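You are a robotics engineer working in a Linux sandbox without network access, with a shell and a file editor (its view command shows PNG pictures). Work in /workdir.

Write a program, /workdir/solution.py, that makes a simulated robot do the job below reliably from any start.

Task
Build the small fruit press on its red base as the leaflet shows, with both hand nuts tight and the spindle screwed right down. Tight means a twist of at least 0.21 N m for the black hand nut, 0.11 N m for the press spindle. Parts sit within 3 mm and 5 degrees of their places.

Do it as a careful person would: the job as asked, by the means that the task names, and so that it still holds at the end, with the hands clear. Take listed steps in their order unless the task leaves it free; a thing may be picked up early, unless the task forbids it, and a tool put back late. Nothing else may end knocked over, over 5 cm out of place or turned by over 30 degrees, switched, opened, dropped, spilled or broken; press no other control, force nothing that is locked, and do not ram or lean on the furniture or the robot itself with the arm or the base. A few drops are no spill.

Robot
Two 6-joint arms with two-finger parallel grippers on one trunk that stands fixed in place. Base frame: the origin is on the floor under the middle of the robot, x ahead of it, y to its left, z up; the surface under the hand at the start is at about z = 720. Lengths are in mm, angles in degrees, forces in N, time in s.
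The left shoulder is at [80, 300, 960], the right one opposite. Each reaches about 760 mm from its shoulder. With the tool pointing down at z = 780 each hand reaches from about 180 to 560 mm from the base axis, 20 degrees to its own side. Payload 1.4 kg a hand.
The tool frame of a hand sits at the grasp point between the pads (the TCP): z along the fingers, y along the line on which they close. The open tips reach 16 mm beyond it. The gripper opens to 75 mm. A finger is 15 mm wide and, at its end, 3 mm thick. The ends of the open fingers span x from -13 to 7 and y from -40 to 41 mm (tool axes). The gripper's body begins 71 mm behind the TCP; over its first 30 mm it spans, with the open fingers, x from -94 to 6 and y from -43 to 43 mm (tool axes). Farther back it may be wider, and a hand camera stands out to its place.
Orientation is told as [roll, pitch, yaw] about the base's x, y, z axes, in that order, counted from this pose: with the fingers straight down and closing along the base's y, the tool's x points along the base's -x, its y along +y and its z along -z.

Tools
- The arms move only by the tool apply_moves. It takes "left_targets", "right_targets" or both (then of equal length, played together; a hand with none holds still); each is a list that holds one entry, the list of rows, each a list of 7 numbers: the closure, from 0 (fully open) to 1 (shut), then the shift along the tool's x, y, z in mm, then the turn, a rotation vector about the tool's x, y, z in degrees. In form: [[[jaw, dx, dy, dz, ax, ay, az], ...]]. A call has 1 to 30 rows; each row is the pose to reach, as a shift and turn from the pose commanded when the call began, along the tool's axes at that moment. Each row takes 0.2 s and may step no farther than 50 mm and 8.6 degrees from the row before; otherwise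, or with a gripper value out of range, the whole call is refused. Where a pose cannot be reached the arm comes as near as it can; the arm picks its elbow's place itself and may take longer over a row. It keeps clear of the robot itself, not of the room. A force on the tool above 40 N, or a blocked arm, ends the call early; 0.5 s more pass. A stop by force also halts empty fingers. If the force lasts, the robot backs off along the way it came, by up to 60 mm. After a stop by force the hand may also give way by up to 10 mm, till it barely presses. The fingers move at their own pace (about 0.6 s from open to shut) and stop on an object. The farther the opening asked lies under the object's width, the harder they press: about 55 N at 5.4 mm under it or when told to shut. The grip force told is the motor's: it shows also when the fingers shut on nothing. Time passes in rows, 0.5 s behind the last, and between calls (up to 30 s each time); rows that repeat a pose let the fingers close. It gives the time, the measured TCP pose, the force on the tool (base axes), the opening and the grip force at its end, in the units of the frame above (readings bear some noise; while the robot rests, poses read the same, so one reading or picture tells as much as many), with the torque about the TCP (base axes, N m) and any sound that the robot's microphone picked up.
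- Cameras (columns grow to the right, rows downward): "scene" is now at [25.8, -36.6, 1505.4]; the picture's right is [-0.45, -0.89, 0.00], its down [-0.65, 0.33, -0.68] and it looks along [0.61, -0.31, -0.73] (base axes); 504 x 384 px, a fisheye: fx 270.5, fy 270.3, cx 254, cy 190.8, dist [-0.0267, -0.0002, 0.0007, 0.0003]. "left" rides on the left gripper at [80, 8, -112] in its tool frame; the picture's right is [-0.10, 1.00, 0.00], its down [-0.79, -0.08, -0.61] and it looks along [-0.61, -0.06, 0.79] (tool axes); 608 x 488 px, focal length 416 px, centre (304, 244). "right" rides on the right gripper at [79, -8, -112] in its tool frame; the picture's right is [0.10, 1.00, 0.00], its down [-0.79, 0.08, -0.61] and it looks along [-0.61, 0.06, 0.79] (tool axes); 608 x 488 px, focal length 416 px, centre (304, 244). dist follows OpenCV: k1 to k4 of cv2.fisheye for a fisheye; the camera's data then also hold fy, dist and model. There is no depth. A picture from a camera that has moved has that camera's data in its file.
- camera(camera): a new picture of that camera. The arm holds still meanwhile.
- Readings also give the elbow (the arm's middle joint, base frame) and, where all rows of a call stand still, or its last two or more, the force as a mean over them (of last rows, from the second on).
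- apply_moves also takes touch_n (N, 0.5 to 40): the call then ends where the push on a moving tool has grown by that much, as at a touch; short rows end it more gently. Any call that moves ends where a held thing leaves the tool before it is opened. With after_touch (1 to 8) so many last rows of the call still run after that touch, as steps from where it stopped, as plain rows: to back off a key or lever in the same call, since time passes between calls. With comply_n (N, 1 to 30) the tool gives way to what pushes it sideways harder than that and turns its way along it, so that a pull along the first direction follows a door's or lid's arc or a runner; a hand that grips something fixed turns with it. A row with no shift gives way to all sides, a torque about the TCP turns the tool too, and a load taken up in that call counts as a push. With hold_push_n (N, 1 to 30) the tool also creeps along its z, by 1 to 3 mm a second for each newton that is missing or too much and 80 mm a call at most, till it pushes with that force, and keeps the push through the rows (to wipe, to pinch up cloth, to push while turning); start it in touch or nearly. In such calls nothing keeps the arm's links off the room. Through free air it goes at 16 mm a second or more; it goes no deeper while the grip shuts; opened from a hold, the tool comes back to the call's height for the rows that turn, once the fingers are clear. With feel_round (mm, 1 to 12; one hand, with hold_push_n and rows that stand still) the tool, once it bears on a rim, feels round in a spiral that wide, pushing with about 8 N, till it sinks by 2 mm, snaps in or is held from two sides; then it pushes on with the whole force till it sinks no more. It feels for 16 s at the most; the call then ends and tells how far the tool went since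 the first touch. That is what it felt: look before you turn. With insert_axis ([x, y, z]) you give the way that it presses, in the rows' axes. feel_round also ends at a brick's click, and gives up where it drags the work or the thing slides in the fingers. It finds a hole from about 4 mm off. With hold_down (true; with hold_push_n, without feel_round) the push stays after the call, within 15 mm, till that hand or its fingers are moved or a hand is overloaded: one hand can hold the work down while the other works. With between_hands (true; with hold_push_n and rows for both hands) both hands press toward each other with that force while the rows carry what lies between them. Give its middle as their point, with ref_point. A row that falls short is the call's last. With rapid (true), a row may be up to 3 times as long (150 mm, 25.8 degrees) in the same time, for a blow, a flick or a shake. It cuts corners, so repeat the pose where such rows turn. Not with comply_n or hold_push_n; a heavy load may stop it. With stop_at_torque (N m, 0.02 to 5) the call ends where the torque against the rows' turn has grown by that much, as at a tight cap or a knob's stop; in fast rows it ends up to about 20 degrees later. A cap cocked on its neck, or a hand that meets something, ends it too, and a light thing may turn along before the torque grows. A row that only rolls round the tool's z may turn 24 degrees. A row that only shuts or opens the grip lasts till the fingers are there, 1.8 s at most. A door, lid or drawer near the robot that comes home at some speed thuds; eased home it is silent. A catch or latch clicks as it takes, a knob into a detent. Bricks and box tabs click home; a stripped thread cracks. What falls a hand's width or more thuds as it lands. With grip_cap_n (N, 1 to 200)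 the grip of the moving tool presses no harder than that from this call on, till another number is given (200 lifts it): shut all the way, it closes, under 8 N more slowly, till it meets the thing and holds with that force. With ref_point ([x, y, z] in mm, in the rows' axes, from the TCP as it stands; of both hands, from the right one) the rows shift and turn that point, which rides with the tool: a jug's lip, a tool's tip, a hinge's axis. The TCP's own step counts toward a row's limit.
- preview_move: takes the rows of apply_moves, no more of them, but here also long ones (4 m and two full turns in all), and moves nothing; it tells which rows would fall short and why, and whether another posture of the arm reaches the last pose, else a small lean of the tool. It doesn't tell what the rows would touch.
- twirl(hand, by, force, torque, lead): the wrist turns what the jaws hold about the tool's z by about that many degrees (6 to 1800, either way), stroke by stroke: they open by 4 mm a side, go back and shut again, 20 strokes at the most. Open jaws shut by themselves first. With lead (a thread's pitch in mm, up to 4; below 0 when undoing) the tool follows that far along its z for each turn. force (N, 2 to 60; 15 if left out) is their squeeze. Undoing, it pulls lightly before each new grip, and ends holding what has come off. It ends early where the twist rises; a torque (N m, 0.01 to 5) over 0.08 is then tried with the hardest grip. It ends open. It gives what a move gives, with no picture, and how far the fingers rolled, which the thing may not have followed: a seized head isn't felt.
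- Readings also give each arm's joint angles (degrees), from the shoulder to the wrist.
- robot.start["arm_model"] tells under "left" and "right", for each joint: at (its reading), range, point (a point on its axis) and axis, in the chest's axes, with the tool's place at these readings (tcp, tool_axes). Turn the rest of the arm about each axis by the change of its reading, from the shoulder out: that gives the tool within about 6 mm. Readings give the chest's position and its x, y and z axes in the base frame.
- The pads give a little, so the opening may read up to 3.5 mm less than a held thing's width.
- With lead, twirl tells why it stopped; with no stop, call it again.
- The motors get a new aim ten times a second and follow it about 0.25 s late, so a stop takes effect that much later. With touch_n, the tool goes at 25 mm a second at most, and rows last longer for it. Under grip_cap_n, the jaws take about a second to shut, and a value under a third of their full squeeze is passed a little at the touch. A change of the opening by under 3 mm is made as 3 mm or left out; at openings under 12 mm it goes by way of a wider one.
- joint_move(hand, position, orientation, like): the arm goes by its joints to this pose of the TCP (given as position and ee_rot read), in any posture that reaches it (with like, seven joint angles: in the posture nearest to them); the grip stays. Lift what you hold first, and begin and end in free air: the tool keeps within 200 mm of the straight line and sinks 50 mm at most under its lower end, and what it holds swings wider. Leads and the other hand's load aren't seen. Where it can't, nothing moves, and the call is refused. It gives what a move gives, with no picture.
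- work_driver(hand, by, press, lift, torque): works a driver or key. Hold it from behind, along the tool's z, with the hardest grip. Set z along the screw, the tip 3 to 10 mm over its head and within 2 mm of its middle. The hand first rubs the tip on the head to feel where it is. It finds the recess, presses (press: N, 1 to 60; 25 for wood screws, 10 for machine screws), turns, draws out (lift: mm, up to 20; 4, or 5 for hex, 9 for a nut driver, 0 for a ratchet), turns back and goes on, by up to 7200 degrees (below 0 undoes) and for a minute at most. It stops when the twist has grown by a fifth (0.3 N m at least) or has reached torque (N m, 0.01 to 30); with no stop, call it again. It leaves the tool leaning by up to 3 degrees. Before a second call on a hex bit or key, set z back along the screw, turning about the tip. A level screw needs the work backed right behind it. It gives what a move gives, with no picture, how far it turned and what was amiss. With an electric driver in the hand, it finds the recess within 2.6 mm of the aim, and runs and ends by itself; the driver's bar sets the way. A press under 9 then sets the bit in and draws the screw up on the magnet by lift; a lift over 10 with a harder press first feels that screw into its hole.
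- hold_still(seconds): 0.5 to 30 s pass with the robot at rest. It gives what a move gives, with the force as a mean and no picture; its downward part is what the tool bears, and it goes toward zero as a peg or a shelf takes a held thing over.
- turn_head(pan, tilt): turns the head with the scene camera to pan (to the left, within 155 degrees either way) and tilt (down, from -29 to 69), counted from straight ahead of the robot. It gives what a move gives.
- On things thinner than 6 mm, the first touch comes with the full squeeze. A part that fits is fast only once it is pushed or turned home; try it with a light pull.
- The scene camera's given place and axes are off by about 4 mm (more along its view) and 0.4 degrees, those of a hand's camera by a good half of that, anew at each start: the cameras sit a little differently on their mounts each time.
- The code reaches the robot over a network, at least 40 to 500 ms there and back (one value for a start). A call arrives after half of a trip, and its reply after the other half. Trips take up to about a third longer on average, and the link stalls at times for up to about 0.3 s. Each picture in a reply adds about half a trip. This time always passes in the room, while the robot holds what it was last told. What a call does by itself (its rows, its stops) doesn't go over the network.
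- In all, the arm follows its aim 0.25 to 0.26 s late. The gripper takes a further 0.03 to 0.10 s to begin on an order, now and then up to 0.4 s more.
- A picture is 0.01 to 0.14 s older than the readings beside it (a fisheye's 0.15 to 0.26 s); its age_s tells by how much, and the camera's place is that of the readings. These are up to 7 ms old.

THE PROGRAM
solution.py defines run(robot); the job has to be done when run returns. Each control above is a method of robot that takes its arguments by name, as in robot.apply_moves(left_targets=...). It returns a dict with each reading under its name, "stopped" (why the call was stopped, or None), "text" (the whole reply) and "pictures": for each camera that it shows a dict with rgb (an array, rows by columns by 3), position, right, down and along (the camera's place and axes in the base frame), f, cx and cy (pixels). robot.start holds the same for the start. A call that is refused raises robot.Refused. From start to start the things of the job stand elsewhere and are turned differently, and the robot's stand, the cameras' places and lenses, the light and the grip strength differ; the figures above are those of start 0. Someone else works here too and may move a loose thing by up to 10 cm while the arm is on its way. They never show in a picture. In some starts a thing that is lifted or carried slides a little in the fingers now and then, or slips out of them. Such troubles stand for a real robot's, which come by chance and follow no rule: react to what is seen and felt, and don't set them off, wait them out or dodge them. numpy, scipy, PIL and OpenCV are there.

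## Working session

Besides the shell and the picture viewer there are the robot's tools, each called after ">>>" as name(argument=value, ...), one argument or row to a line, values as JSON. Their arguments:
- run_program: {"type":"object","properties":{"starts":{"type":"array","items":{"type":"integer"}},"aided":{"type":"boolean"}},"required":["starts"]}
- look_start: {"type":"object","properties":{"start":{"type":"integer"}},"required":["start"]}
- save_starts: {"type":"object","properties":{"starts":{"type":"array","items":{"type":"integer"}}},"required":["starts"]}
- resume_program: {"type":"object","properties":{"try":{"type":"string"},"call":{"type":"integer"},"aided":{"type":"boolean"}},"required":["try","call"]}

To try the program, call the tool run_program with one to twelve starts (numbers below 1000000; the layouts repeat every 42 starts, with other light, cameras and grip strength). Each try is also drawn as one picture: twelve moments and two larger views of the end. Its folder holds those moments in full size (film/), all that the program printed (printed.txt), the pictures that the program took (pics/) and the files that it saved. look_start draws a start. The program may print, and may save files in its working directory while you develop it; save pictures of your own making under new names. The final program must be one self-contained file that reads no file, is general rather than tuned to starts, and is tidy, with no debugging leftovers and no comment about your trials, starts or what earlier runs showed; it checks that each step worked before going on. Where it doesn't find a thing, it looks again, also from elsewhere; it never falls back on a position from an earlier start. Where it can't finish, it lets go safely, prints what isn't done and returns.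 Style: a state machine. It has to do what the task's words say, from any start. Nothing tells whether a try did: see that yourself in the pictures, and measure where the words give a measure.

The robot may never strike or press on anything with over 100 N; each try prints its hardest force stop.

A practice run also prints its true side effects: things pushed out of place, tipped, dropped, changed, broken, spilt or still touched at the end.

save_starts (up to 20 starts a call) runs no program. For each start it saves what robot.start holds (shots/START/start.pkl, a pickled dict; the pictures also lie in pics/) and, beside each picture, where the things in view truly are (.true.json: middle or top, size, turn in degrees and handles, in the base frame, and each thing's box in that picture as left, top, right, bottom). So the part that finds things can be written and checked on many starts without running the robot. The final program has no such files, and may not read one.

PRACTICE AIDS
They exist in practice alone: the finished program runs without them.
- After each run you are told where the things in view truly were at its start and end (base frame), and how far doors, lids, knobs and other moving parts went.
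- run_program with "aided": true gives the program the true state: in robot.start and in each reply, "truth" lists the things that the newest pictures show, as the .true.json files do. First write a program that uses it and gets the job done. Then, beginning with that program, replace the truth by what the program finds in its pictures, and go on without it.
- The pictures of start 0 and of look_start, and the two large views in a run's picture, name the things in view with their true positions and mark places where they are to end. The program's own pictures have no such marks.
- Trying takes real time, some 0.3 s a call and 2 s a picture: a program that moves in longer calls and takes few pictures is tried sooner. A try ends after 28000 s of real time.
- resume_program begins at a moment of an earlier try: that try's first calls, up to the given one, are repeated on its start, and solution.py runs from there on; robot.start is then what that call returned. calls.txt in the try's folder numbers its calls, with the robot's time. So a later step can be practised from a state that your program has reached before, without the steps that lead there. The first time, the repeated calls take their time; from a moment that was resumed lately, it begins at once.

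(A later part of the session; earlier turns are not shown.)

View /workdir/dev/m.png

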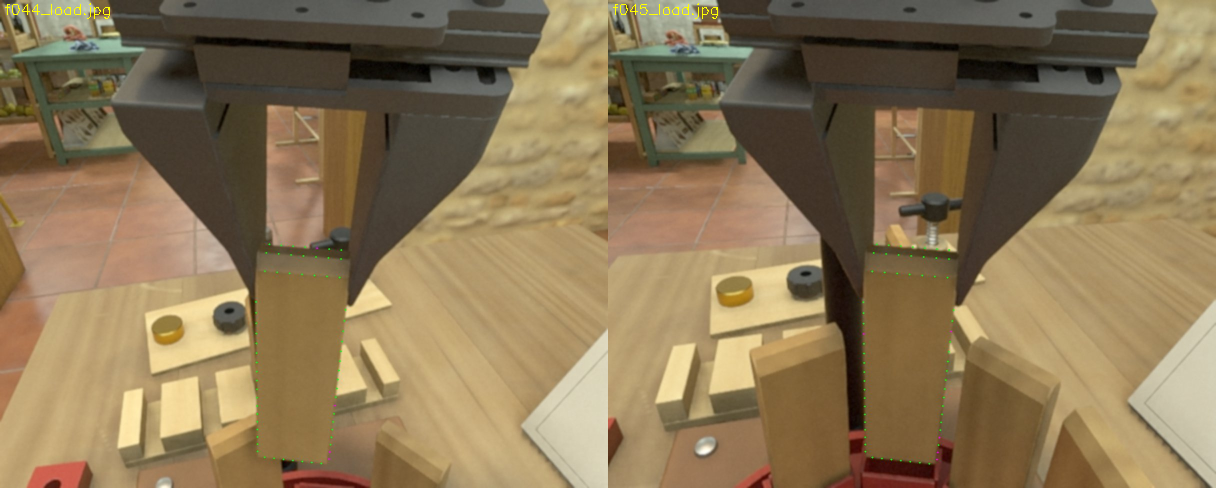

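```bash
cd /workdir; wc -l src/*.py dev/*.py; cat mk.sh
```

```text
    81 src/a_geom.py
   105 src/b_shape.py
   168 src/c_parts.py
   197 src/d_view.py
   168 src/e_chain.py
   312 src/f_arm.py
   111 src/g_plan.py
   166 src/h_hand.py
    37 dev/ba0.py
    21 dev/core.py
    52 dev/devlog.py
    24 dev/dims.py
    57 dev/e1.py
    52 dev/e2.py
    16 dev/e3.py
    15 dev/e4.py
    22 dev/e5.py
    11 dev/fing.py
    13 dev/fing2.py
    12 dev/fing3.py
     8 dev/fs.py
    32 dev/kin.py
    20 dev/lay.py
    53 dev/lib0.py
    52 dev/lib1.py
    10 dev/mm.py
    36 dev/models0.py
     7 dev/mont.py
    69 dev/parts_p.py
    14 dev/rect.py
    18 dev/setup.py
    10 dev/t1.py
    18 dev/t2.py
    13 dev/t3.py
    34 dev/t4.py
    13 dev/t5.py
    23 dev/t6.py
     8 dev/t7.py
    42 dev/t8.py
    21 dev/u1.py
    27 dev/u2.py
    13 dev/u3.py
    24 dev/u4.py
    11 dev/u5.py
    17 dev/u6.py
     7 dev/u7.py
     8 dev/u8.py
     7 dev/u9.py
     9 dev/zoom.py
  2264 total
#!/bin/bash
# mk.sh extra-files... : builds solution.py from src/*.py and dev extras
cd /workdir; cat src/*.py "$@" > solution.py; python3 -m pyflakes solution.py 2>/dev/null | head; python3 -m py_compile solution.py
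```

```bash
cd /workdir; cat src/a_geom.py src/b_shape.py src/c_parts.py
```

```text
import itertools

import cv2
import numpy as np
from scipy.optimize import linear_sum_assignment
from scipy.spatial import ConvexHull
from scipy.spatial.transform import Rotation

# ---------------------------------------------------------------- rigid motions (mm, degrees)

X, Y, Z = np.eye(3)
DOWNWARD = np.diag([-1.0, 1.0, -1.0])


def unit(v):
    return v / np.maximum(np.linalg.norm(v, axis=-1, keepdims=True), 1e-12)


def rot(vector):
    return cv2.Rodrigues(np.radians(np.asarray(vector, float)))[0]


def rotvec(matrix):
    return Rotation.from_matrix(matrix[:3, :3]).as_rotvec(degrees=True)


def pose(position=(0, 0, 0), rotation=None):
    frame = np.eye(4)
    frame[:3, 3] = position
    if rotation is not None:
        frame[:3, :3] = rotation
    return frame


def upright(x, y, z, yaw=0.0):
    return pose((x, y, z), rot(Z * yaw))


def twist(vector):
    """The motion given by a shift and a rotation vector."""
    return pose(vector[:3], rot(vector[3:6]))


def untwist(frame):
    return np.r_[frame[:3, 3], rotvec(frame)]


def inv(frame):
    return pose(-frame[:3, :3].T @ frame[:3, 3], frame[:3, :3].T)


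def carry(frame, points):
    return np.asarray(points, float) @ frame[:3, :3].T + frame[:3, 3]


def shifted(frame, vector):
    return pose(frame[:3, 3] + vector, frame[:3, :3])


def turned(frame, vector, point):
    """The frame after a turn about a point of the frame it is given in."""
    return pose(point, rot(vector)) @ pose(-np.asarray(point, float)) @ frame


def yaw_of(frame):
    return np.degrees(np.arctan2(frame[1, 0], frame[0, 0]))


def lean_of(frame):
    return np.degrees(np.arccos(np.clip(frame[2, 2], -1, 1)))


def wrap(angle, period=360.0):
    return (angle + period / 2) % period - period / 2


def compass(angles):
    angles = np.radians(angles)
    return np.stack([np.cos(angles), np.sin(angles), np.zeros_like(angles)], -1)


# ---------------------------------------------------------------- shapes

ANY = np.zeros(3)
LIGHTER = unit(np.ones(3))
DARKER = -LIGHTER
REDDER = unit(np.array([0.5, -1.0, -0.3]))


class Shape:
    """Edge samples to be found in pictures, and convex solids that hide things and may be hit.

    Each sample has a tangent, a direction towards its own face, and the tint by which that face
    differs from what lies across the edge. A sample with a radius lies on a rod's outline.
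    """

    def __init__(self):
        self.points, self.tangents, self.sides, self.tints = (np.zeros((0, 3)) for _ in range(4))
        self.radii = np.zeros(0)
        self.solids = []

    def add(self, points, tangents, sides, tint, radius=0.0):
        for name, value in zip(("points", "tangents", "sides", "tints"), (points, tangents, sides, tint)):
            setattr(self, name, np.vstack([getattr(self, name), np.broadcast_to(value, points.shape)]))
        self.radii = np.r_[self.radii, np.full(len(points), radius)]

    def line(self, a, b, side, tint, count, radius=0.0):
        a, b = np.asarray(a, float), np.asarray(b, float)
        share = (np.arange(count)[:, None] + 0.75) / (count + 0.5)
        self.add(a + share * (b - a), unit(b - a), side, tint, radius)

    def rectangle(self, frame, half_x, half_y, tint, counts, inside=True):
        """The four edges of a rectangle; counts are the samples along x and along y."""
        for sign in (1, -1):
            way = -sign if inside else sign
            ends = carry(frame, [(-half_x, sign * half_y, 0), (half_x, sign * half_y, 0)])
            self.line(*ends, way * frame[:3, 1], tint, counts[0])
            ends = carry(frame, [(sign * half_x, -half_y, 0), (sign * half_x, half_y, 0)])
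            self.line(*ends, way * frame[:3, 0], tint, counts[1])

    def circle(self, centre, radius, tint, count, inside=True):
        out = compass((np.arange(count) + 0.5) * 360 / count)
        self.add(np.asarray(centre, float) + radius * out, np.cross(Z, out), -out if inside else out, tint)

    def outline(self, a, b, radius, tint, count):
        for sign in (1, -1):
            self.line(a, b, ANY, tint, count, sign * radius)

    def hull(self, corners):
        corners = np.asarray(corners, float)
        planes = np.unique(np.round(ConvexHull(corners).equations, 4), axis=0)
        middle = corners.mean(0)
        self.solids.append((planes, middle, np.linalg.norm(corners - middle, axis=1).max()))

    def box(self, frame, half_x, half_y, low, high):
        self.hull(carry(frame, list(itertools.product((-half_x, half_x), (-half_y, half_y), (low, high)))))

    def drum(self, x, y, radius, low, high):
        ring = radius * compass(np.arange(0, 360, 22.5)) + (x, y, 0)
        self.hull(np.vstack([ring + low * Z, ring + high * Z]))

    def tube(self, inner, outer, low, high):
        for angle in range(0, 360, 15):
            ends = compass(np.array([angle, angle + 15.0]))
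            self.hull([r * e + z * Z for r in (inner * 1.009, outer) for e in ends for z in (low, high)])

    def hides(self, points, eye, margin=-0.25):
        """Which points this shape hides from the eye (both in the shape's frame)."""
        hidden = np.zeros(len(points), bool)
        rays = eye - points
        ways = unit(rays)
        for planes, middle, radius in self.solids:
            near = np.linalg.norm(np.cross(ways, middle - eye), axis=1) < radius + max(margin, 0)
            near = np.flatnonzero(near & ~hidden)
            if len(near):
                height = points[near] @ planes[:, :3].T + planes[:, 3] - margin
                rate = rays[near] @ planes[:, :3].T
                cut = -height / np.where(np.abs(rate) < 1e-9, 1e-9, rate)
                enter = np.where(rate <= -1e-9, cut, 0).max(1)
                leave = np.where(rate > -1e-9, cut, 1).min(1)
                hidden[near[np.maximum(enter, 0) < np.minimum(leave, 1)]] = True
        return hidden

    def distance(self, points, beyond=40.0):
        """A lower bound of each point's distance from the shape, negative inside it."""
        least = np.full(len(points), beyond)
        for planes, middle, radius in self.solids:
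            near = np.flatnonzero(((points - middle) ** 2).sum(1) < (radius + beyond) ** 2)
            if len(near):
                least[near] = np.minimum(least[near], (points[near] @ planes[:, :3].T + planes[:, 3]).max(1))
        return least

    def seen_from(self, eye):
        """The samples and their sides, with the rods' outlines as they lie for this eye."""
        points, sides = self.points.copy(), self.sides.copy()
        rods = self.radii != 0
        axis, radius = self.tangents[rods], self.radii[rods, None]
        toward = eye - points[rods]
        toward -= axis * (toward * axis).sum(1, keepdims=True)
        share = np.minimum(np.abs(radius) / np.linalg.norm(toward, axis=1, keepdims=True), 0.99)
        out = np.sign(radius) * np.cross(axis, unit(toward)) * np.sqrt(1 - share ** 2) + unit(toward) * share
        points[rods] += np.abs(radius) * out
        sides[rods] = -out
        return points, sides


# ---------------------------------------------------------------- the kit (each frame at the part's foot)

TABLE = 720.0
FLOOR = 25.8
POCKET_RADIUS = 64.6
POST = 106.0
SHOULDER = 175.7
STUD_TOP = 202.1
SLOT_STEP = 43.0
STEM_TOP = 129.3
BAR_HEIGHT = 18.0
HANDLE = 63.0


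def make_base():
    shape = Shape()
    for angle in range(0, 360, 36):
        frame = upright(0, 0, 0, angle)
        out, along = frame[:3, 0], frame[:3, 1]
        for radius, way in ((54.7, 1), (57.3, -1), (71.9, 1), (74.4, -1)):
            shape.line(*carry(frame, [(radius, -15, 49), (radius, 15, 49)]), way * out, LIGHTER, 7)
        shape.line(*carry(frame, [(54.7, -15, FLOOR), (54.7, 15, FLOOR)]), Z, DARKER, 5)
        for sign, (width, way) in itertools.product((1, -1), ((15.75, 1), (18.65, -1))):
            ends = carry(frame, [(59, sign * width, 46.9), (71, sign * width, 46.9)])
            shape.line(*ends, sign * way * along, LIGHTER, 3)
        for sign in (1, -1):
            shape.box(frame @ pose((POCKET_RADIUS, sign * 17.2, 0)), 9, 1.45, 20, 46.9)
            shape.box(frame @ pose((POCKET_RADIUS + sign * 8.55, 0, 0)), 1.3, 15.75, 20, 49)
    shape.circle((0, 0, 37), 90, ANY, 72)
    shape.circle((0, 0, 37), 85.5, LIGHTER, 72, inside=False)
    shape.tube(85.5, 90, 18, 37)
    shape.rectangle(pose((0, 0, 18)), 95, 125, ANY, (16, 20))
    shape.box(np.eye(4), 95, 125, 0, 18)
    for y in (POST, -POST):
        shape.outline((0, y, 28), (0, y, SHOULDER - 2), 8.7, DARKER, 22)
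        shape.circle((0, y, SHOULDER), 8.7, DARKER, 12)
        shape.outline((0, y, SHOULDER + 3), (0, y, STUD_TOP - 2), 5, ANY, 5)
        shape.circle((0, y, STUD_TOP), 5, ANY, 8)
        shape.drum(0, y, 8.7, 18, SHOULDER)
        shape.drum(0, y, 5, SHOULDER, STUD_TOP)
    return shape


def make_stave():
    shape = Shape()
    for a, b in itertools.product((1, -1), repeat=2):
        shape.line((a * 5.9, b * 15.45, 0), (a * 5.9, b * 15.45, 94.6), ANY, ANY, 20)
        shape.line((a * 5.9, b * 15.45, 94.6), (a * 3.1, b * 15.45, 100), ANY, ANY, 2)
    for a in (1, -1):
        for x, z in ((5.9, 94.6), (3.1, 100), (5.9, 0)):
            shape.line((a * x, -15.45, z), (a * x, 15.45, z), ANY, ANY, 7)
        shape.line((-3.1, a * 15.45, 100), (3.1, a * 15.45, 100), ANY, ANY, 2)
    shape.hull([(a * x, b * 15.45, z) for a in (1, -1) for b in (1, -1) for x, z in ((5.9, 0), (5.9, 94.6), (3.1, 100))])
    return shape


def make_rack():
    shape = Shape()
    ends = [-105] + [SLOT_STEP * slot + side * 6.5 for slot in range(-2, 3) for side in (-1, 1)] + [105]
    for low, high in zip(ends[::2], ends[1::2]):
        block = pose(((low + high) / 2, 0, 26))
        shape.rectangle(block, (high - low) / 2, 21, LIGHTER, (4, 6))
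        shape.box(block, (high - low) / 2, 21, -18, 0)
    shape.box(np.eye(4), 105, 22, 0, 8)
    return shape


def make_hoop():
    shape = Shape()
    shape.circle((0, 0, 20), 76.5, DARKER, 60)
    shape.circle((0, 0, 0), 76.5, ANY, 60)
    shape.circle((0, 0, 20), 60.8, ANY, 60, inside=False)
    shape.circle((0, 0, 0), 74, ANY, 60, inside=False)
    shape.tube(60.8, 76.5, 15, 20)
    shape.tube(73.8, 76.5, 0, 20)
    return shape


def make_plunger():
    shape = Shape()
    for radius, z, count in ((52, 2.5, 40), (52, 15.6, 40), (50, 17.7, 40), (13.9, 17.7, 16), (13.9, STEM_TOP, 20),
                             (6.2, STEM_TOP, 12), (4.8, 139, 12)):
        shape.circle((0, 0, z), radius, ANY, count)
    shape.outline((0, 0, 18), (0, 0, STEM_TOP), 13.9, ANY, 24)
    shape.outline((0, 0, STEM_TOP), (0, 0, 137.5), 6.2, ANY, 3)
    shape.drum(0, 0, 52, 0, 15.6)
    shape.drum(0, 0, 13.9, 15.6, STEM_TOP)
    shape.drum(0, 0, 6.2, STEM_TOP, 137.5)
    return shape


def make_cap():
    shape = Shape()
    shape.circle((0, 0, 0), 15, ANY, 32)
    shape.circle((0, 0, 14), 14.1, ANY, 32)
    shape.outline((0, 0, 0), (0, 0, 13), 15, ANY, 5)
    shape.drum(0, 0, 15, 0, 13.2)
    return shape


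def make_bar():
    shape = Shape()
    shape.rectangle(pose((0, 0, BAR_HEIGHT)), 122, 17, ANY, (40, 8))
    shape.rectangle(np.eye(4), 122, 17, ANY, (40, 8))
    for x, radius in ((POST, 5.4), (-POST, 5.4), (0, 6.4)):
        shape.circle((x, 0, BAR_HEIGHT), radius, DARKER, 16)
    shape.box(np.eye(4), 122, 17, 0, BAR_HEIGHT)
    return shape


def make_nut():
    shape = Shape()
    shape.circle((0, 0, 6), 16, ANY, 32)
    shape.circle((0, 0, 20), 15.9, ANY, 32)
    shape.circle((0, 0, 20), 5.1, ANY, 16)
    shape.outline((0, 0, 6), (0, 0, 20), 16, DARKER, 5)
    shape.drum(0, 0, 16, 6, 20)
    shape.drum(0, 0, 11, 0, 6)
    return shape


def make_spindle():
    shape = Shape()
    shape.circle((0, 0, 54), 13.8, ANY, 28)
    shape.circle((0, 0, 72), 13.8, ANY, 28)
    shape.outline((0, 0, 54), (0, 0, 72), 13.8, DARKER, 6)
    shape.outline((0, 0, 2), (0, 0, 54), 5.9, ANY, 14)
    for sign in (1, -1):
        shape.outline((sign * 14, 0, HANDLE), (sign * 34.5, 0, HANDLE), 5.9, DARKER, 8)
    shape.drum(0, 0, 13.8, 54, 72)
    shape.drum(0, 0, 5.9, 0, 54)
    shape.hull([(x, 5.9 * y, HANDLE + 5.9 * z) for y, z, _ in compass(np.arange(0, 360, 30)) for x in (-36, 36)])
    return shape


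def make_holder():
    shape = Shape()
    shape.drum(0, 0, 16, 0, 25)
    return shape


def make_fingers(opening):
    """The fingers' outline, as the hand's own camera sees it, in the tool's frame."""
    shape = Shape()
    for sign in (1, -1):
        tip, knee, root, back_tip, back_root = (
            (x, sign * (opening / 2 + y), z) for x, y, z in
            ((6.3, 2.4, 15), (6.3, 7.45, -12.67), (6.3, 22.26, -48), (-9.5, 0.5, 15), (-47, 1.75, -33)))
        shape.line(tip, knee, -sign * Y, DARKER, 10)
        shape.line(knee, root, -sign * Y, DARKER, 14)
        shape.line(back_tip, back_root, sign * Y, DARKER, 14)
    return shape


def finger_sections(opening):
    """For each finger, the corners of its cross-sections from the tip back."""
    sections = ((15.5, -8.5, 2.4, 2.4), (-12.7, -31, 7.5, 4), (-48, -59, 22.3, 6), (-64, -70, 23, 6))
    return np.array([[[(x, sign * (opening / 2 + y), z) for x, y in ((6.3, 0), (6.3, front), (back, rear), (back, 0))]
                      for z, back, front, rear in sections] for sign in (1, -1)])


def make_gripper(opening):
    shape = Shape()
    for finger in finger_sections(opening):
        shape.hull(finger[:2].reshape(-1, 3))
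        shape.hull(finger[1:].reshape(-1, 3))
    shape.box(pose((-42, 0, 0)), 52, 45, -100, -60)
    return shape
```

```bash
cd /workdir; cat src/d_view.py src/e_chain.py
```

```text
# ---------------------------------------------------------------- finding shapes in pictures

EDGE_STRENGTH = 0.035
BINS = 16


class View:
    """One picture with its lens."""

    def __init__(self, picture):
        self.rgb = cv2.GaussianBlur(np.asarray(picture["rgb"], np.float32), (0, 0), 0.6)
        self.height, self.width = self.rgb.shape[:2]
        self.focal = np.array([picture["f"], picture.get("fy", picture["f"])])
        self.centre = np.array([picture["cx"], picture["cy"]]) - 0.5
        self.bend = picture["dist"] if picture.get("model") == "fisheye" else None
        axes = np.array([picture[key] for key in ("right", "down", "along")], float).T
        self.told = pose(picture["position"], Rotation.from_matrix(axes).as_matrix())
        self.floor = 0.2 * float(self.rgb.mean())
        self.maps = {}

    def project(self, points):
        flat = points[..., :2] / np.maximum(points[..., 2:], 1.0)
        if self.bend is not None:
            r = np.maximum(np.linalg.norm(flat, axis=-1, keepdims=True), 1e-9)
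            angle = np.arctan(r)
            flat = flat / r * angle * (1 + sum(k * angle ** (2 * i + 2) for i, k in enumerate(self.bend)))
        return flat * self.focal + self.centre

    def within(self, pixels, border=3):
        return ((pixels > border) & (pixels < (self.width - 1 - border, self.height - 1 - border))).all(-1)

    def colours(self, pixels):
        pixels = np.asarray(pixels, np.float32)
        grid = pixels.reshape(len(pixels), -1, 2)
        found = cv2.remap(self.rgb, grid, None, cv2.INTER_LINEAR, borderMode=cv2.BORDER_REPLICATE)
        return found.reshape(pixels.shape[:-1] + (3,))

    def edge_map(self, tint, sector):
        """How much each pixel looks like an edge of this tint whose normal lies in this sector."""
        key = (tuple(tint), sector if tint.any() else sector % (BINS // 2))
        if "slopes" not in self.maps:
            level = cv2.GaussianBlur(self.rgb.mean(2), (0, 0), 2)[..., None] + self.floor
            self.maps["slopes"] = [cv2.Sobel(self.rgb, cv2.CV_32F, 1 - i, i) / 8 / level for i in (0, 1)]
        if key not in self.maps:
            gx, gy = self.maps["slopes"]
            c, s = compass(sector * 360.0 / BINS)[:2].astype(np.float32)
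            across, along = gx * c + gy * s, gy * c - gx * s
            if tint.any():
                across, along = across @ tint.astype(np.float32), np.abs(along @ tint.astype(np.float32))
            else:
                across, along = np.linalg.norm(across, axis=2), np.linalg.norm(along, axis=2)
            clean = np.maximum(across - 1.5 * along, 0)
            self.maps[key] = cv2.GaussianBlur(clean / (clean + 2 * EDGE_STRENGTH), (0, 0), 1.0)
        return self.maps[key]


class Trace:
    """The visible edge samples of a shape in a view.

    The shape's frame and those of the screens, (shape, frame, margin), are in the camera's frame.
    """

    def __init__(self, view, shape, frame, screens=(), border=3):
        self.view = view
        eye = inv(frame)[:3, 3]
        points, sides = shape.seen_from(eye)
        placed = carry(frame, points)
        pixels = view.project(placed)
        along = view.project(carry(frame, points + 0.5 * shape.tangents)) - pixels
        scale = 0.5 * view.focal[0] / np.linalg.norm(placed, axis=1)
        keep = (placed[:, 2] > 20) & view.within(pixels, border) & (np.linalg.norm(along, axis=1) > 0.2 * scale)
        keep[keep] = ~shape.hides(points[keep], eye)
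        for screen, where, margin in screens:
            back = inv(where)
            keep[keep] = ~screen.hides(carry(back, placed[keep]), back[:3, 3], margin)
        normals = unit(along)[:, ::-1] * (1, -1)
        own = view.project(carry(frame, points + 0.5 * sides)) - pixels
        normals *= np.where((own * normals).sum(1) < 0, -1, 1)[:, None]
        self.index = np.flatnonzero(keep)
        self.points, self.pixels, self.normals = points[keep], pixels[keep], normals[keep]
        self.tints = shape.tints[keep]

    def offsets(self, frame):
        """How far each sample moves along its normal when the shape goes to this frame."""
        return ((self.view.project(carry(frame, self.points)) - self.pixels) * self.normals).sum(1)

    def scan(self, reach):
        """Finds the edges that cross each sample's normal."""
        steps = np.arange(-np.ceil(reach) - 1.0, np.ceil(reach) + 1.01, 0.5)
        if not len(self.points):
            self.places = self.strengths = np.zeros((0, 1))
            return
        line = self.pixels[:, None] + steps[:, None] * self.normals[:, None]
        beside = (self.normals[:, ::-1] * (1, -1))[:, None]
        profile = sum(self.view.colours(line + k * beside) for k in (-1.5, -0.5, 0.5, 1.5)) / 4
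        slope = profile[:, 2:] - profile[:, :-2]
        slope[:, 1:-1] = (slope[:, :-2] + 2 * slope[:, 1:-1] + slope[:, 2:]) / 4
        signed = self.tints.any(1)[:, None]
        slope = np.where(signed, (slope * self.tints[:, None]).sum(2), np.linalg.norm(slope, axis=2))
        before, here, after = slope[:, :-2], slope[:, 1:-1], slope[:, 2:]
        peak = (here > before) & (here >= after) & (here > 0)
        self.places = steps[2:-2] + 0.25 * (before - after) / np.minimum(before - 2 * here + after, -1e-6) * peak
        self.strengths = peak * here / (profile[:, 2:-2].mean(2) + self.view.floor)

    def match(self, offsets, spread):
        """The likeliest edge for each sample, and the weight it deserves."""
        merit = self.strengths / (self.strengths + 4 * EDGE_STRENGTH)
        best = (merit * np.exp(-0.5 * ((self.places - offsets[:, None]) / spread) ** 2)).argmax(1)
        rows = np.arange(len(best))
        places, strengths = self.places[rows, best], self.strengths[rows, best]
        weights = np.clip(strengths / EDGE_STRENGTH - 0.4, 0, 1)
        return places, weights * np.maximum(1 - ((places - offsets) / (2.5 * spread)) ** 2, 0) ** 2

    def votes(self, reach):
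        """The mean edge response for every shift of the samples by up to reach pixels."""
        total = np.zeros((2 * reach + 1, 2 * reach + 1), np.float32)
        sectors = np.round(np.arctan2(self.normals[:, 1], self.normals[:, 0]) * BINS / (2 * np.pi)).astype(int)
        for (u, v), tint, sector in zip(np.round(self.pixels).astype(int), self.tints, sectors % BINS):
            left, top = max(u - reach, 0), max(v - reach, 0)
            part = self.view.edge_map(tint, sector)[top:max(v + reach + 1, 0), left:max(u + reach + 1, 0)]
            left, top = left - u + reach, top - v + reach
            total[top:top + part.shape[0], left:left + part.shape[1]] += part
        return total / max(len(self.pixels), 1)


class Fit:
    """Adjusts parameters, under a Gaussian prior about zero, till shapes lie on a view's edges.

    scene(parameters) gives the shapes' frames in the camera's frame; the shapes hide each other.
    """

    def __init__(self, view, shapes, scene, sigma, screens=(), start=None):
        self.view, self.shapes, self.scene, self.screens = view, shapes, scene, list(screens)
        self.sigma = np.asarray(sigma, float)
        self.x = np.zeros(len(self.sigma)) if start is None else np.array(start, float)
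        self.covariance = np.diag(self.sigma ** 2)
        self.found = self.expected = np.zeros(len(shapes))

    def traces(self, border=3):
        frames = self.scene(self.x)
        bodies = [(shape, frame, -0.25) for shape, frame in zip(self.shapes, frames)]
        return [Trace(self.view, shape, frame, bodies[:i] + bodies[i + 1:] + self.screens, border)
                for i, (shape, frame, _) in enumerate(bodies)]

    def slopes(self, measure):
        here = measure(self.x)
        return here, np.array([(measure(self.x + 0.01 * e) - here) / 0.01 for e in np.eye(len(self.x))]).T

    def step(self, slopes, misses, weights):
        normal = slopes.T @ (slopes * weights[:, None]) + np.diag(self.sigma ** -2)
        self.covariance = np.linalg.inv(normal)
        self.x = self.x + self.covariance @ (slopes.T @ (weights * misses) - self.x / self.sigma ** 2)

    def search(self, reach, starts=None, which=0):
        """Slides one shape over the picture from each start and moves it to the best place."""
        best = (-1.0, self.x, None, None)
        for start in [self.x] if starts is None else starts:
            self.x = np.array(start, float)
            trace = self.traces()[which]
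            if len(trace.points) >= 8:
                votes = trace.votes(reach)
                v, u = np.unravel_index(votes.argmax(), votes.shape)
                if votes[v, u] > best[0]:
                    best = (float(votes[v, u]), self.x, trace, np.array([u, v]) - reach)
        score, self.x, trace, shift = best
        if trace is not None:
            goal = (trace.pixels + shift).ravel()
            for _ in range(3):
                here, slopes = self.slopes(
                    lambda x: self.view.project(carry(self.scene(x)[which], trace.points)).ravel())
                self.step(slopes, goal - here, np.full(len(goal), 10.0 / len(goal)))
        return score

    def refine(self, spreads=(3.0, 1.5, 0.8, 0.6)):
        for spread in spreads:
            traces = self.traces()
            for trace in traces:
                trace.scan(2.5 * spread + 1)

            def measure(x):
                return np.concatenate([t.offsets(frame) for t, frame in zip(traces, self.scene(x))])

            for _ in range(4):
                pairs = [t.match(t.offsets(frame), spread) for t, frame in zip(traces, self.scene(self.x))]
                places, weights = (np.concatenate(column) for column in zip(*pairs))
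                here, slopes = self.slopes(measure)
                self.step(slopes, places - here, weights / (2 * spread) ** 2)
        self.found = np.array([(weights > 0.3).sum() for _, weights in pairs])
        self.expected = np.array([len(weights) for _, weights in pairs])
        return self

    @property
    def share(self):
        """For each shape, the part of its visible samples that lie on edges."""
        return self.found / np.maximum(self.expected, 1)


# ---------------------------------------------------------------- arm kinematics and calibration

LEVER = np.array([1, 1, 1, 200, 200, 200.0])


class Chain:
    """An arm's kinematics as its motors tell them. Works on stacks of joint vectors."""

    def __init__(self, start, side):
        model = start["arm_model"][side]
        chest = pose(start["chest position"], Rotation.from_matrix(np.transpose(start["chest axes"])).as_matrix())
        real = np.linalg.norm(model["axis"], axis=1) > 0.5
        self.rest = np.array(model["at"])[real]
        self.low, self.high = np.array(model["range"])[real].T
        self.points = carry(chest, np.array(model["point"])[real])
        self.axes = unit(np.array(model["axis"])[real] @ chest[:3, :3].T)
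        self.tool = chest @ pose(model["tcp"], Rotation.from_matrix(np.transpose(model["tool_axes"])).as_matrix())

    def links(self, joints):
        """The tool's frames, and the joints' axes and points."""
        angles = np.radians(np.atleast_2d(joints) - self.rest)[..., None, None]
        frame = np.tile(np.eye(4), (len(angles), 1, 1))
        axes, points = [], []
        for i, (axis, point) in enumerate(zip(self.axes, self.points)):
            axes.append(frame[:, :3, :3] @ axis)
            points.append(frame[:, :3, :3] @ point + frame[:, :3, 3])
            spin = np.zeros((4, 4))
            spin[:3, :3] = np.cross(np.eye(3), axis)
            spin[:3, 3] = np.cross(point, axis)
            frame = frame @ (np.eye(4) + np.sin(angles[:, i]) * spin + (1 - np.cos(angles[:, i])) * (spin @ spin))
        return frame @ self.tool, np.stack(axes, 1), np.stack(points, 1)

    def forward(self, joints):
        frames = self.links(joints)[0]
        return frames if np.ndim(joints) > 1 else frames[0]

    def solve(self, frames, seed):
        """The joints nearest to the seed for each frame, and by how much they miss it."""
        goals = np.reshape(frames, (-1, 4, 4))
        joints = np.array(np.broadcast_to(seed, (len(goals), 6)), float)
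        miss = np.full(len(goals), np.inf)
        for _ in range(30):
            busy = np.flatnonzero(miss > 0.01)
            if not len(busy):
                break
            tool, axes, points = self.links(joints[busy])
            turn = Rotation.from_matrix(goals[busy, :3, :3] @ tool[:, :3, :3].transpose(0, 2, 1)).as_rotvec()
            error = np.hstack([goals[busy, :3, 3] - tool[:, :3, 3], turn]) * LEVER
            miss[busy] = np.linalg.norm(error, axis=1)
            rates = np.concatenate([np.cross(axes, tool[:, None, :3, 3] - points), axes], 2) * LEVER
            step = np.linalg.solve(rates @ rates.transpose(0, 2, 1) + 25 * np.eye(6), rates @ error[..., None])
            step = np.degrees(step[..., 0])
            step /= np.maximum(np.abs(step).max(1, keepdims=True) / 25, 1)
            joints[busy] = np.clip(joints[busy] + step, self.low, self.high)
        return (joints, miss) if np.ndim(frames) > 2 else (joints[0], miss[0])

    def slack(self, joints):
        """How many degrees the tightest joint has left; a stretched elbow counts as tight."""
        room = np.minimum(joints - self.low, self.high - joints)
        room[..., 2] -= 20
        return room.min(-1)

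    def weight(self, joints):
        """The rough torque of the arm's own weight on each joint."""
        tool, axes, points = self.links(joints)
        hand = tool[:, :3, 3] + tool[:, :3, :3] @ (-40, 0, -100)
        masses = [(1.4, (points[:, 1] + points[:, 2]) / 2), (1.0, (points[:, 2] + points[:, 3]) / 2),
                  (0.45, points[:, 4]), (0.4, points[:, 5]), (0.75, hand)]
        torque = np.zeros((len(tool), 6))
        for link, (mass, place) in enumerate(masses, 2):
            levers = np.cross(place[:, None] - points[:, :link], -Z)
            torque[:, :link] += 0.00981 * mass * (axes[:, :link] * levers).sum(2)
        return torque


class Calibration:
    """Where the hand and its camera truly are, learnt from pictures of the press's base.

    Parameters: joint offsets, joint scale errors, sag under weight, the arm's footing, the hand's seat.
    """

    SIGMA = np.r_[1.5, 1.5, 1.5, 3, 3, 3, [0.3] * 6, 0.01, 0.08, 0.2, 0.3, 0.2, 0.01, 8, 8, 5, 0.8, 0.8, 0.5,
                  1, 1, 1, 0.2, 0.2, 0.2]
    SCATTER = np.array([0.4, 0.4, 0.4, 0.07, 0.07, 0.07])

    def __init__(self, chain, mount):
        self.chain, self.mount = chain, mount
        self.x = np.zeros(len(self.SIGMA))
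        self.covariance = np.diag(self.SIGMA ** 2)
        self.sightings = []

    def bends(self, joints, x):
        sag = self.chain.weight(joints) - (0, 8.5, 5.6, 0.5, 0, 0)
        return x[:6] + x[6:12] * np.radians(joints - self.chain.rest) + x[12:18] * sag

    def footing(self, x):
        return pose(self.chain.points[0]) @ twist(x[18:24]) @ pose(-self.chain.points[0])

    def true(self, joints, x=None):
        """The tool's true frames for joints as they are read."""
        x = self.x if x is None else x
        frames = self.footing(x) @ self.chain.forward(joints + self.bends(np.atleast_2d(joints), x)) @ twist(x[24:])
        return frames if np.ndim(joints) > 1 else frames[0]

    def joints(self, frames, seed):
        """The joints to be read when the tool truly is at these frames, and the misses."""
        goals = inv(self.footing(self.x)) @ np.reshape(frames, (-1, 4, 4)) @ inv(twist(self.x[24:]))
        bent, miss = self.chain.solve(goals, seed)
        joints = bent - self.bends(bent - self.bends(bent, self.x), self.x)
        return (joints, miss) if np.ndim(frames) > 2 else (joints[0], miss[0])

    def misses(self, joints, cameras, x):
        off = np.linalg.inv(cameras) @ self.true(joints, x) @ self.mount
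        return np.hstack([off[:, :3, 3], Rotation.from_matrix(off[:, :3, :3]).as_rotvec(degrees=True)])

    def doubt(self, joints):
        """For each joint vector, the standard deviations of the camera's pose, as a twist in its own frame."""
        joints = np.atleast_2d(joints)
        cameras = self.true(joints) @ self.mount
        slopes = np.stack([self.misses(joints, cameras, x) for x in self.x + 0.01 * np.eye(len(self.x))], 2) / 0.01
        return np.sqrt((slopes @ self.covariance * slopes).sum(2) + self.SCATTER ** 2)

    def learn(self, joints, camera, covariance):
        """Adds a measured camera pose and fits the parameters anew."""
        weight = np.linalg.cholesky(np.linalg.inv(covariance + np.diag(self.SCATTER ** 2))).T
        self.sightings.append((joints, camera, weight))
        joints, cameras, weights = (np.array(column) for column in zip(*self.sightings))

        def weighed(x):
            return (weights @ self.misses(joints, cameras, x)[..., None])[..., 0]

        for turn in range(3):
            here = weighed(self.x)
            trust = np.repeat(1 / np.sqrt(1 + (turn > 0) * (here ** 2).sum(1) / 16), 6)
            slopes = np.array([weighed(x) - here for x in self.x + 0.01 * np.eye(len(self.x))]) / 0.01
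            slopes = slopes.reshape(len(self.x), -1) * trust
            self.covariance = np.linalg.inv(slopes @ slopes.T + np.diag(self.SIGMA ** -2))
            self.x = self.x - self.covariance @ (slopes @ (trust * here.ravel()) + self.x / self.SIGMA ** 2)


class Friction:
    """How far each joint's command must lead the joint: a droop, and a drag in the way it moves."""

    def __init__(self):
        self.state = np.c_[np.zeros(6), (0.28, 0.3, 0.15, 0.2, 0.3, 0.2)]
        self.covariance = np.tile(np.diag([0.3, 0.1]) ** 2, (6, 1, 1))

    def bounded(self, lead):
        droop, drag = self.state.T
        return np.clip(lead, droop - drag, droop + drag)

    def lead(self, lead, step):
        """The lead that a step of the joints calls for, given the lead before it."""
        droop, drag = self.state.T
        return lead + (droop + drag * np.sign(step) - lead) * np.minimum(np.abs(step) / 0.12, 1)

    def learn(self, lead, step):
        """Takes in the lead seen after a move through free air that ended with this step."""
        self.covariance += np.diag([0.07, 0.015]) ** 2
        for joint in np.flatnonzero(np.abs(step) > 0.15):
            slope = np.array([1, np.sign(step[joint])])
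            spread = self.covariance[joint] @ slope
            gain = spread / (slope @ spread + 0.13 ** 2)
            self.state[joint] += gain * np.clip(lead[joint] - slope @ self.state[joint], -1.2, 1.2)
            self.covariance[joint] -= np.outer(gain, spread)
        self.state[:, 1] = np.clip(self.state[:, 1], 0.05, 0.8)
```

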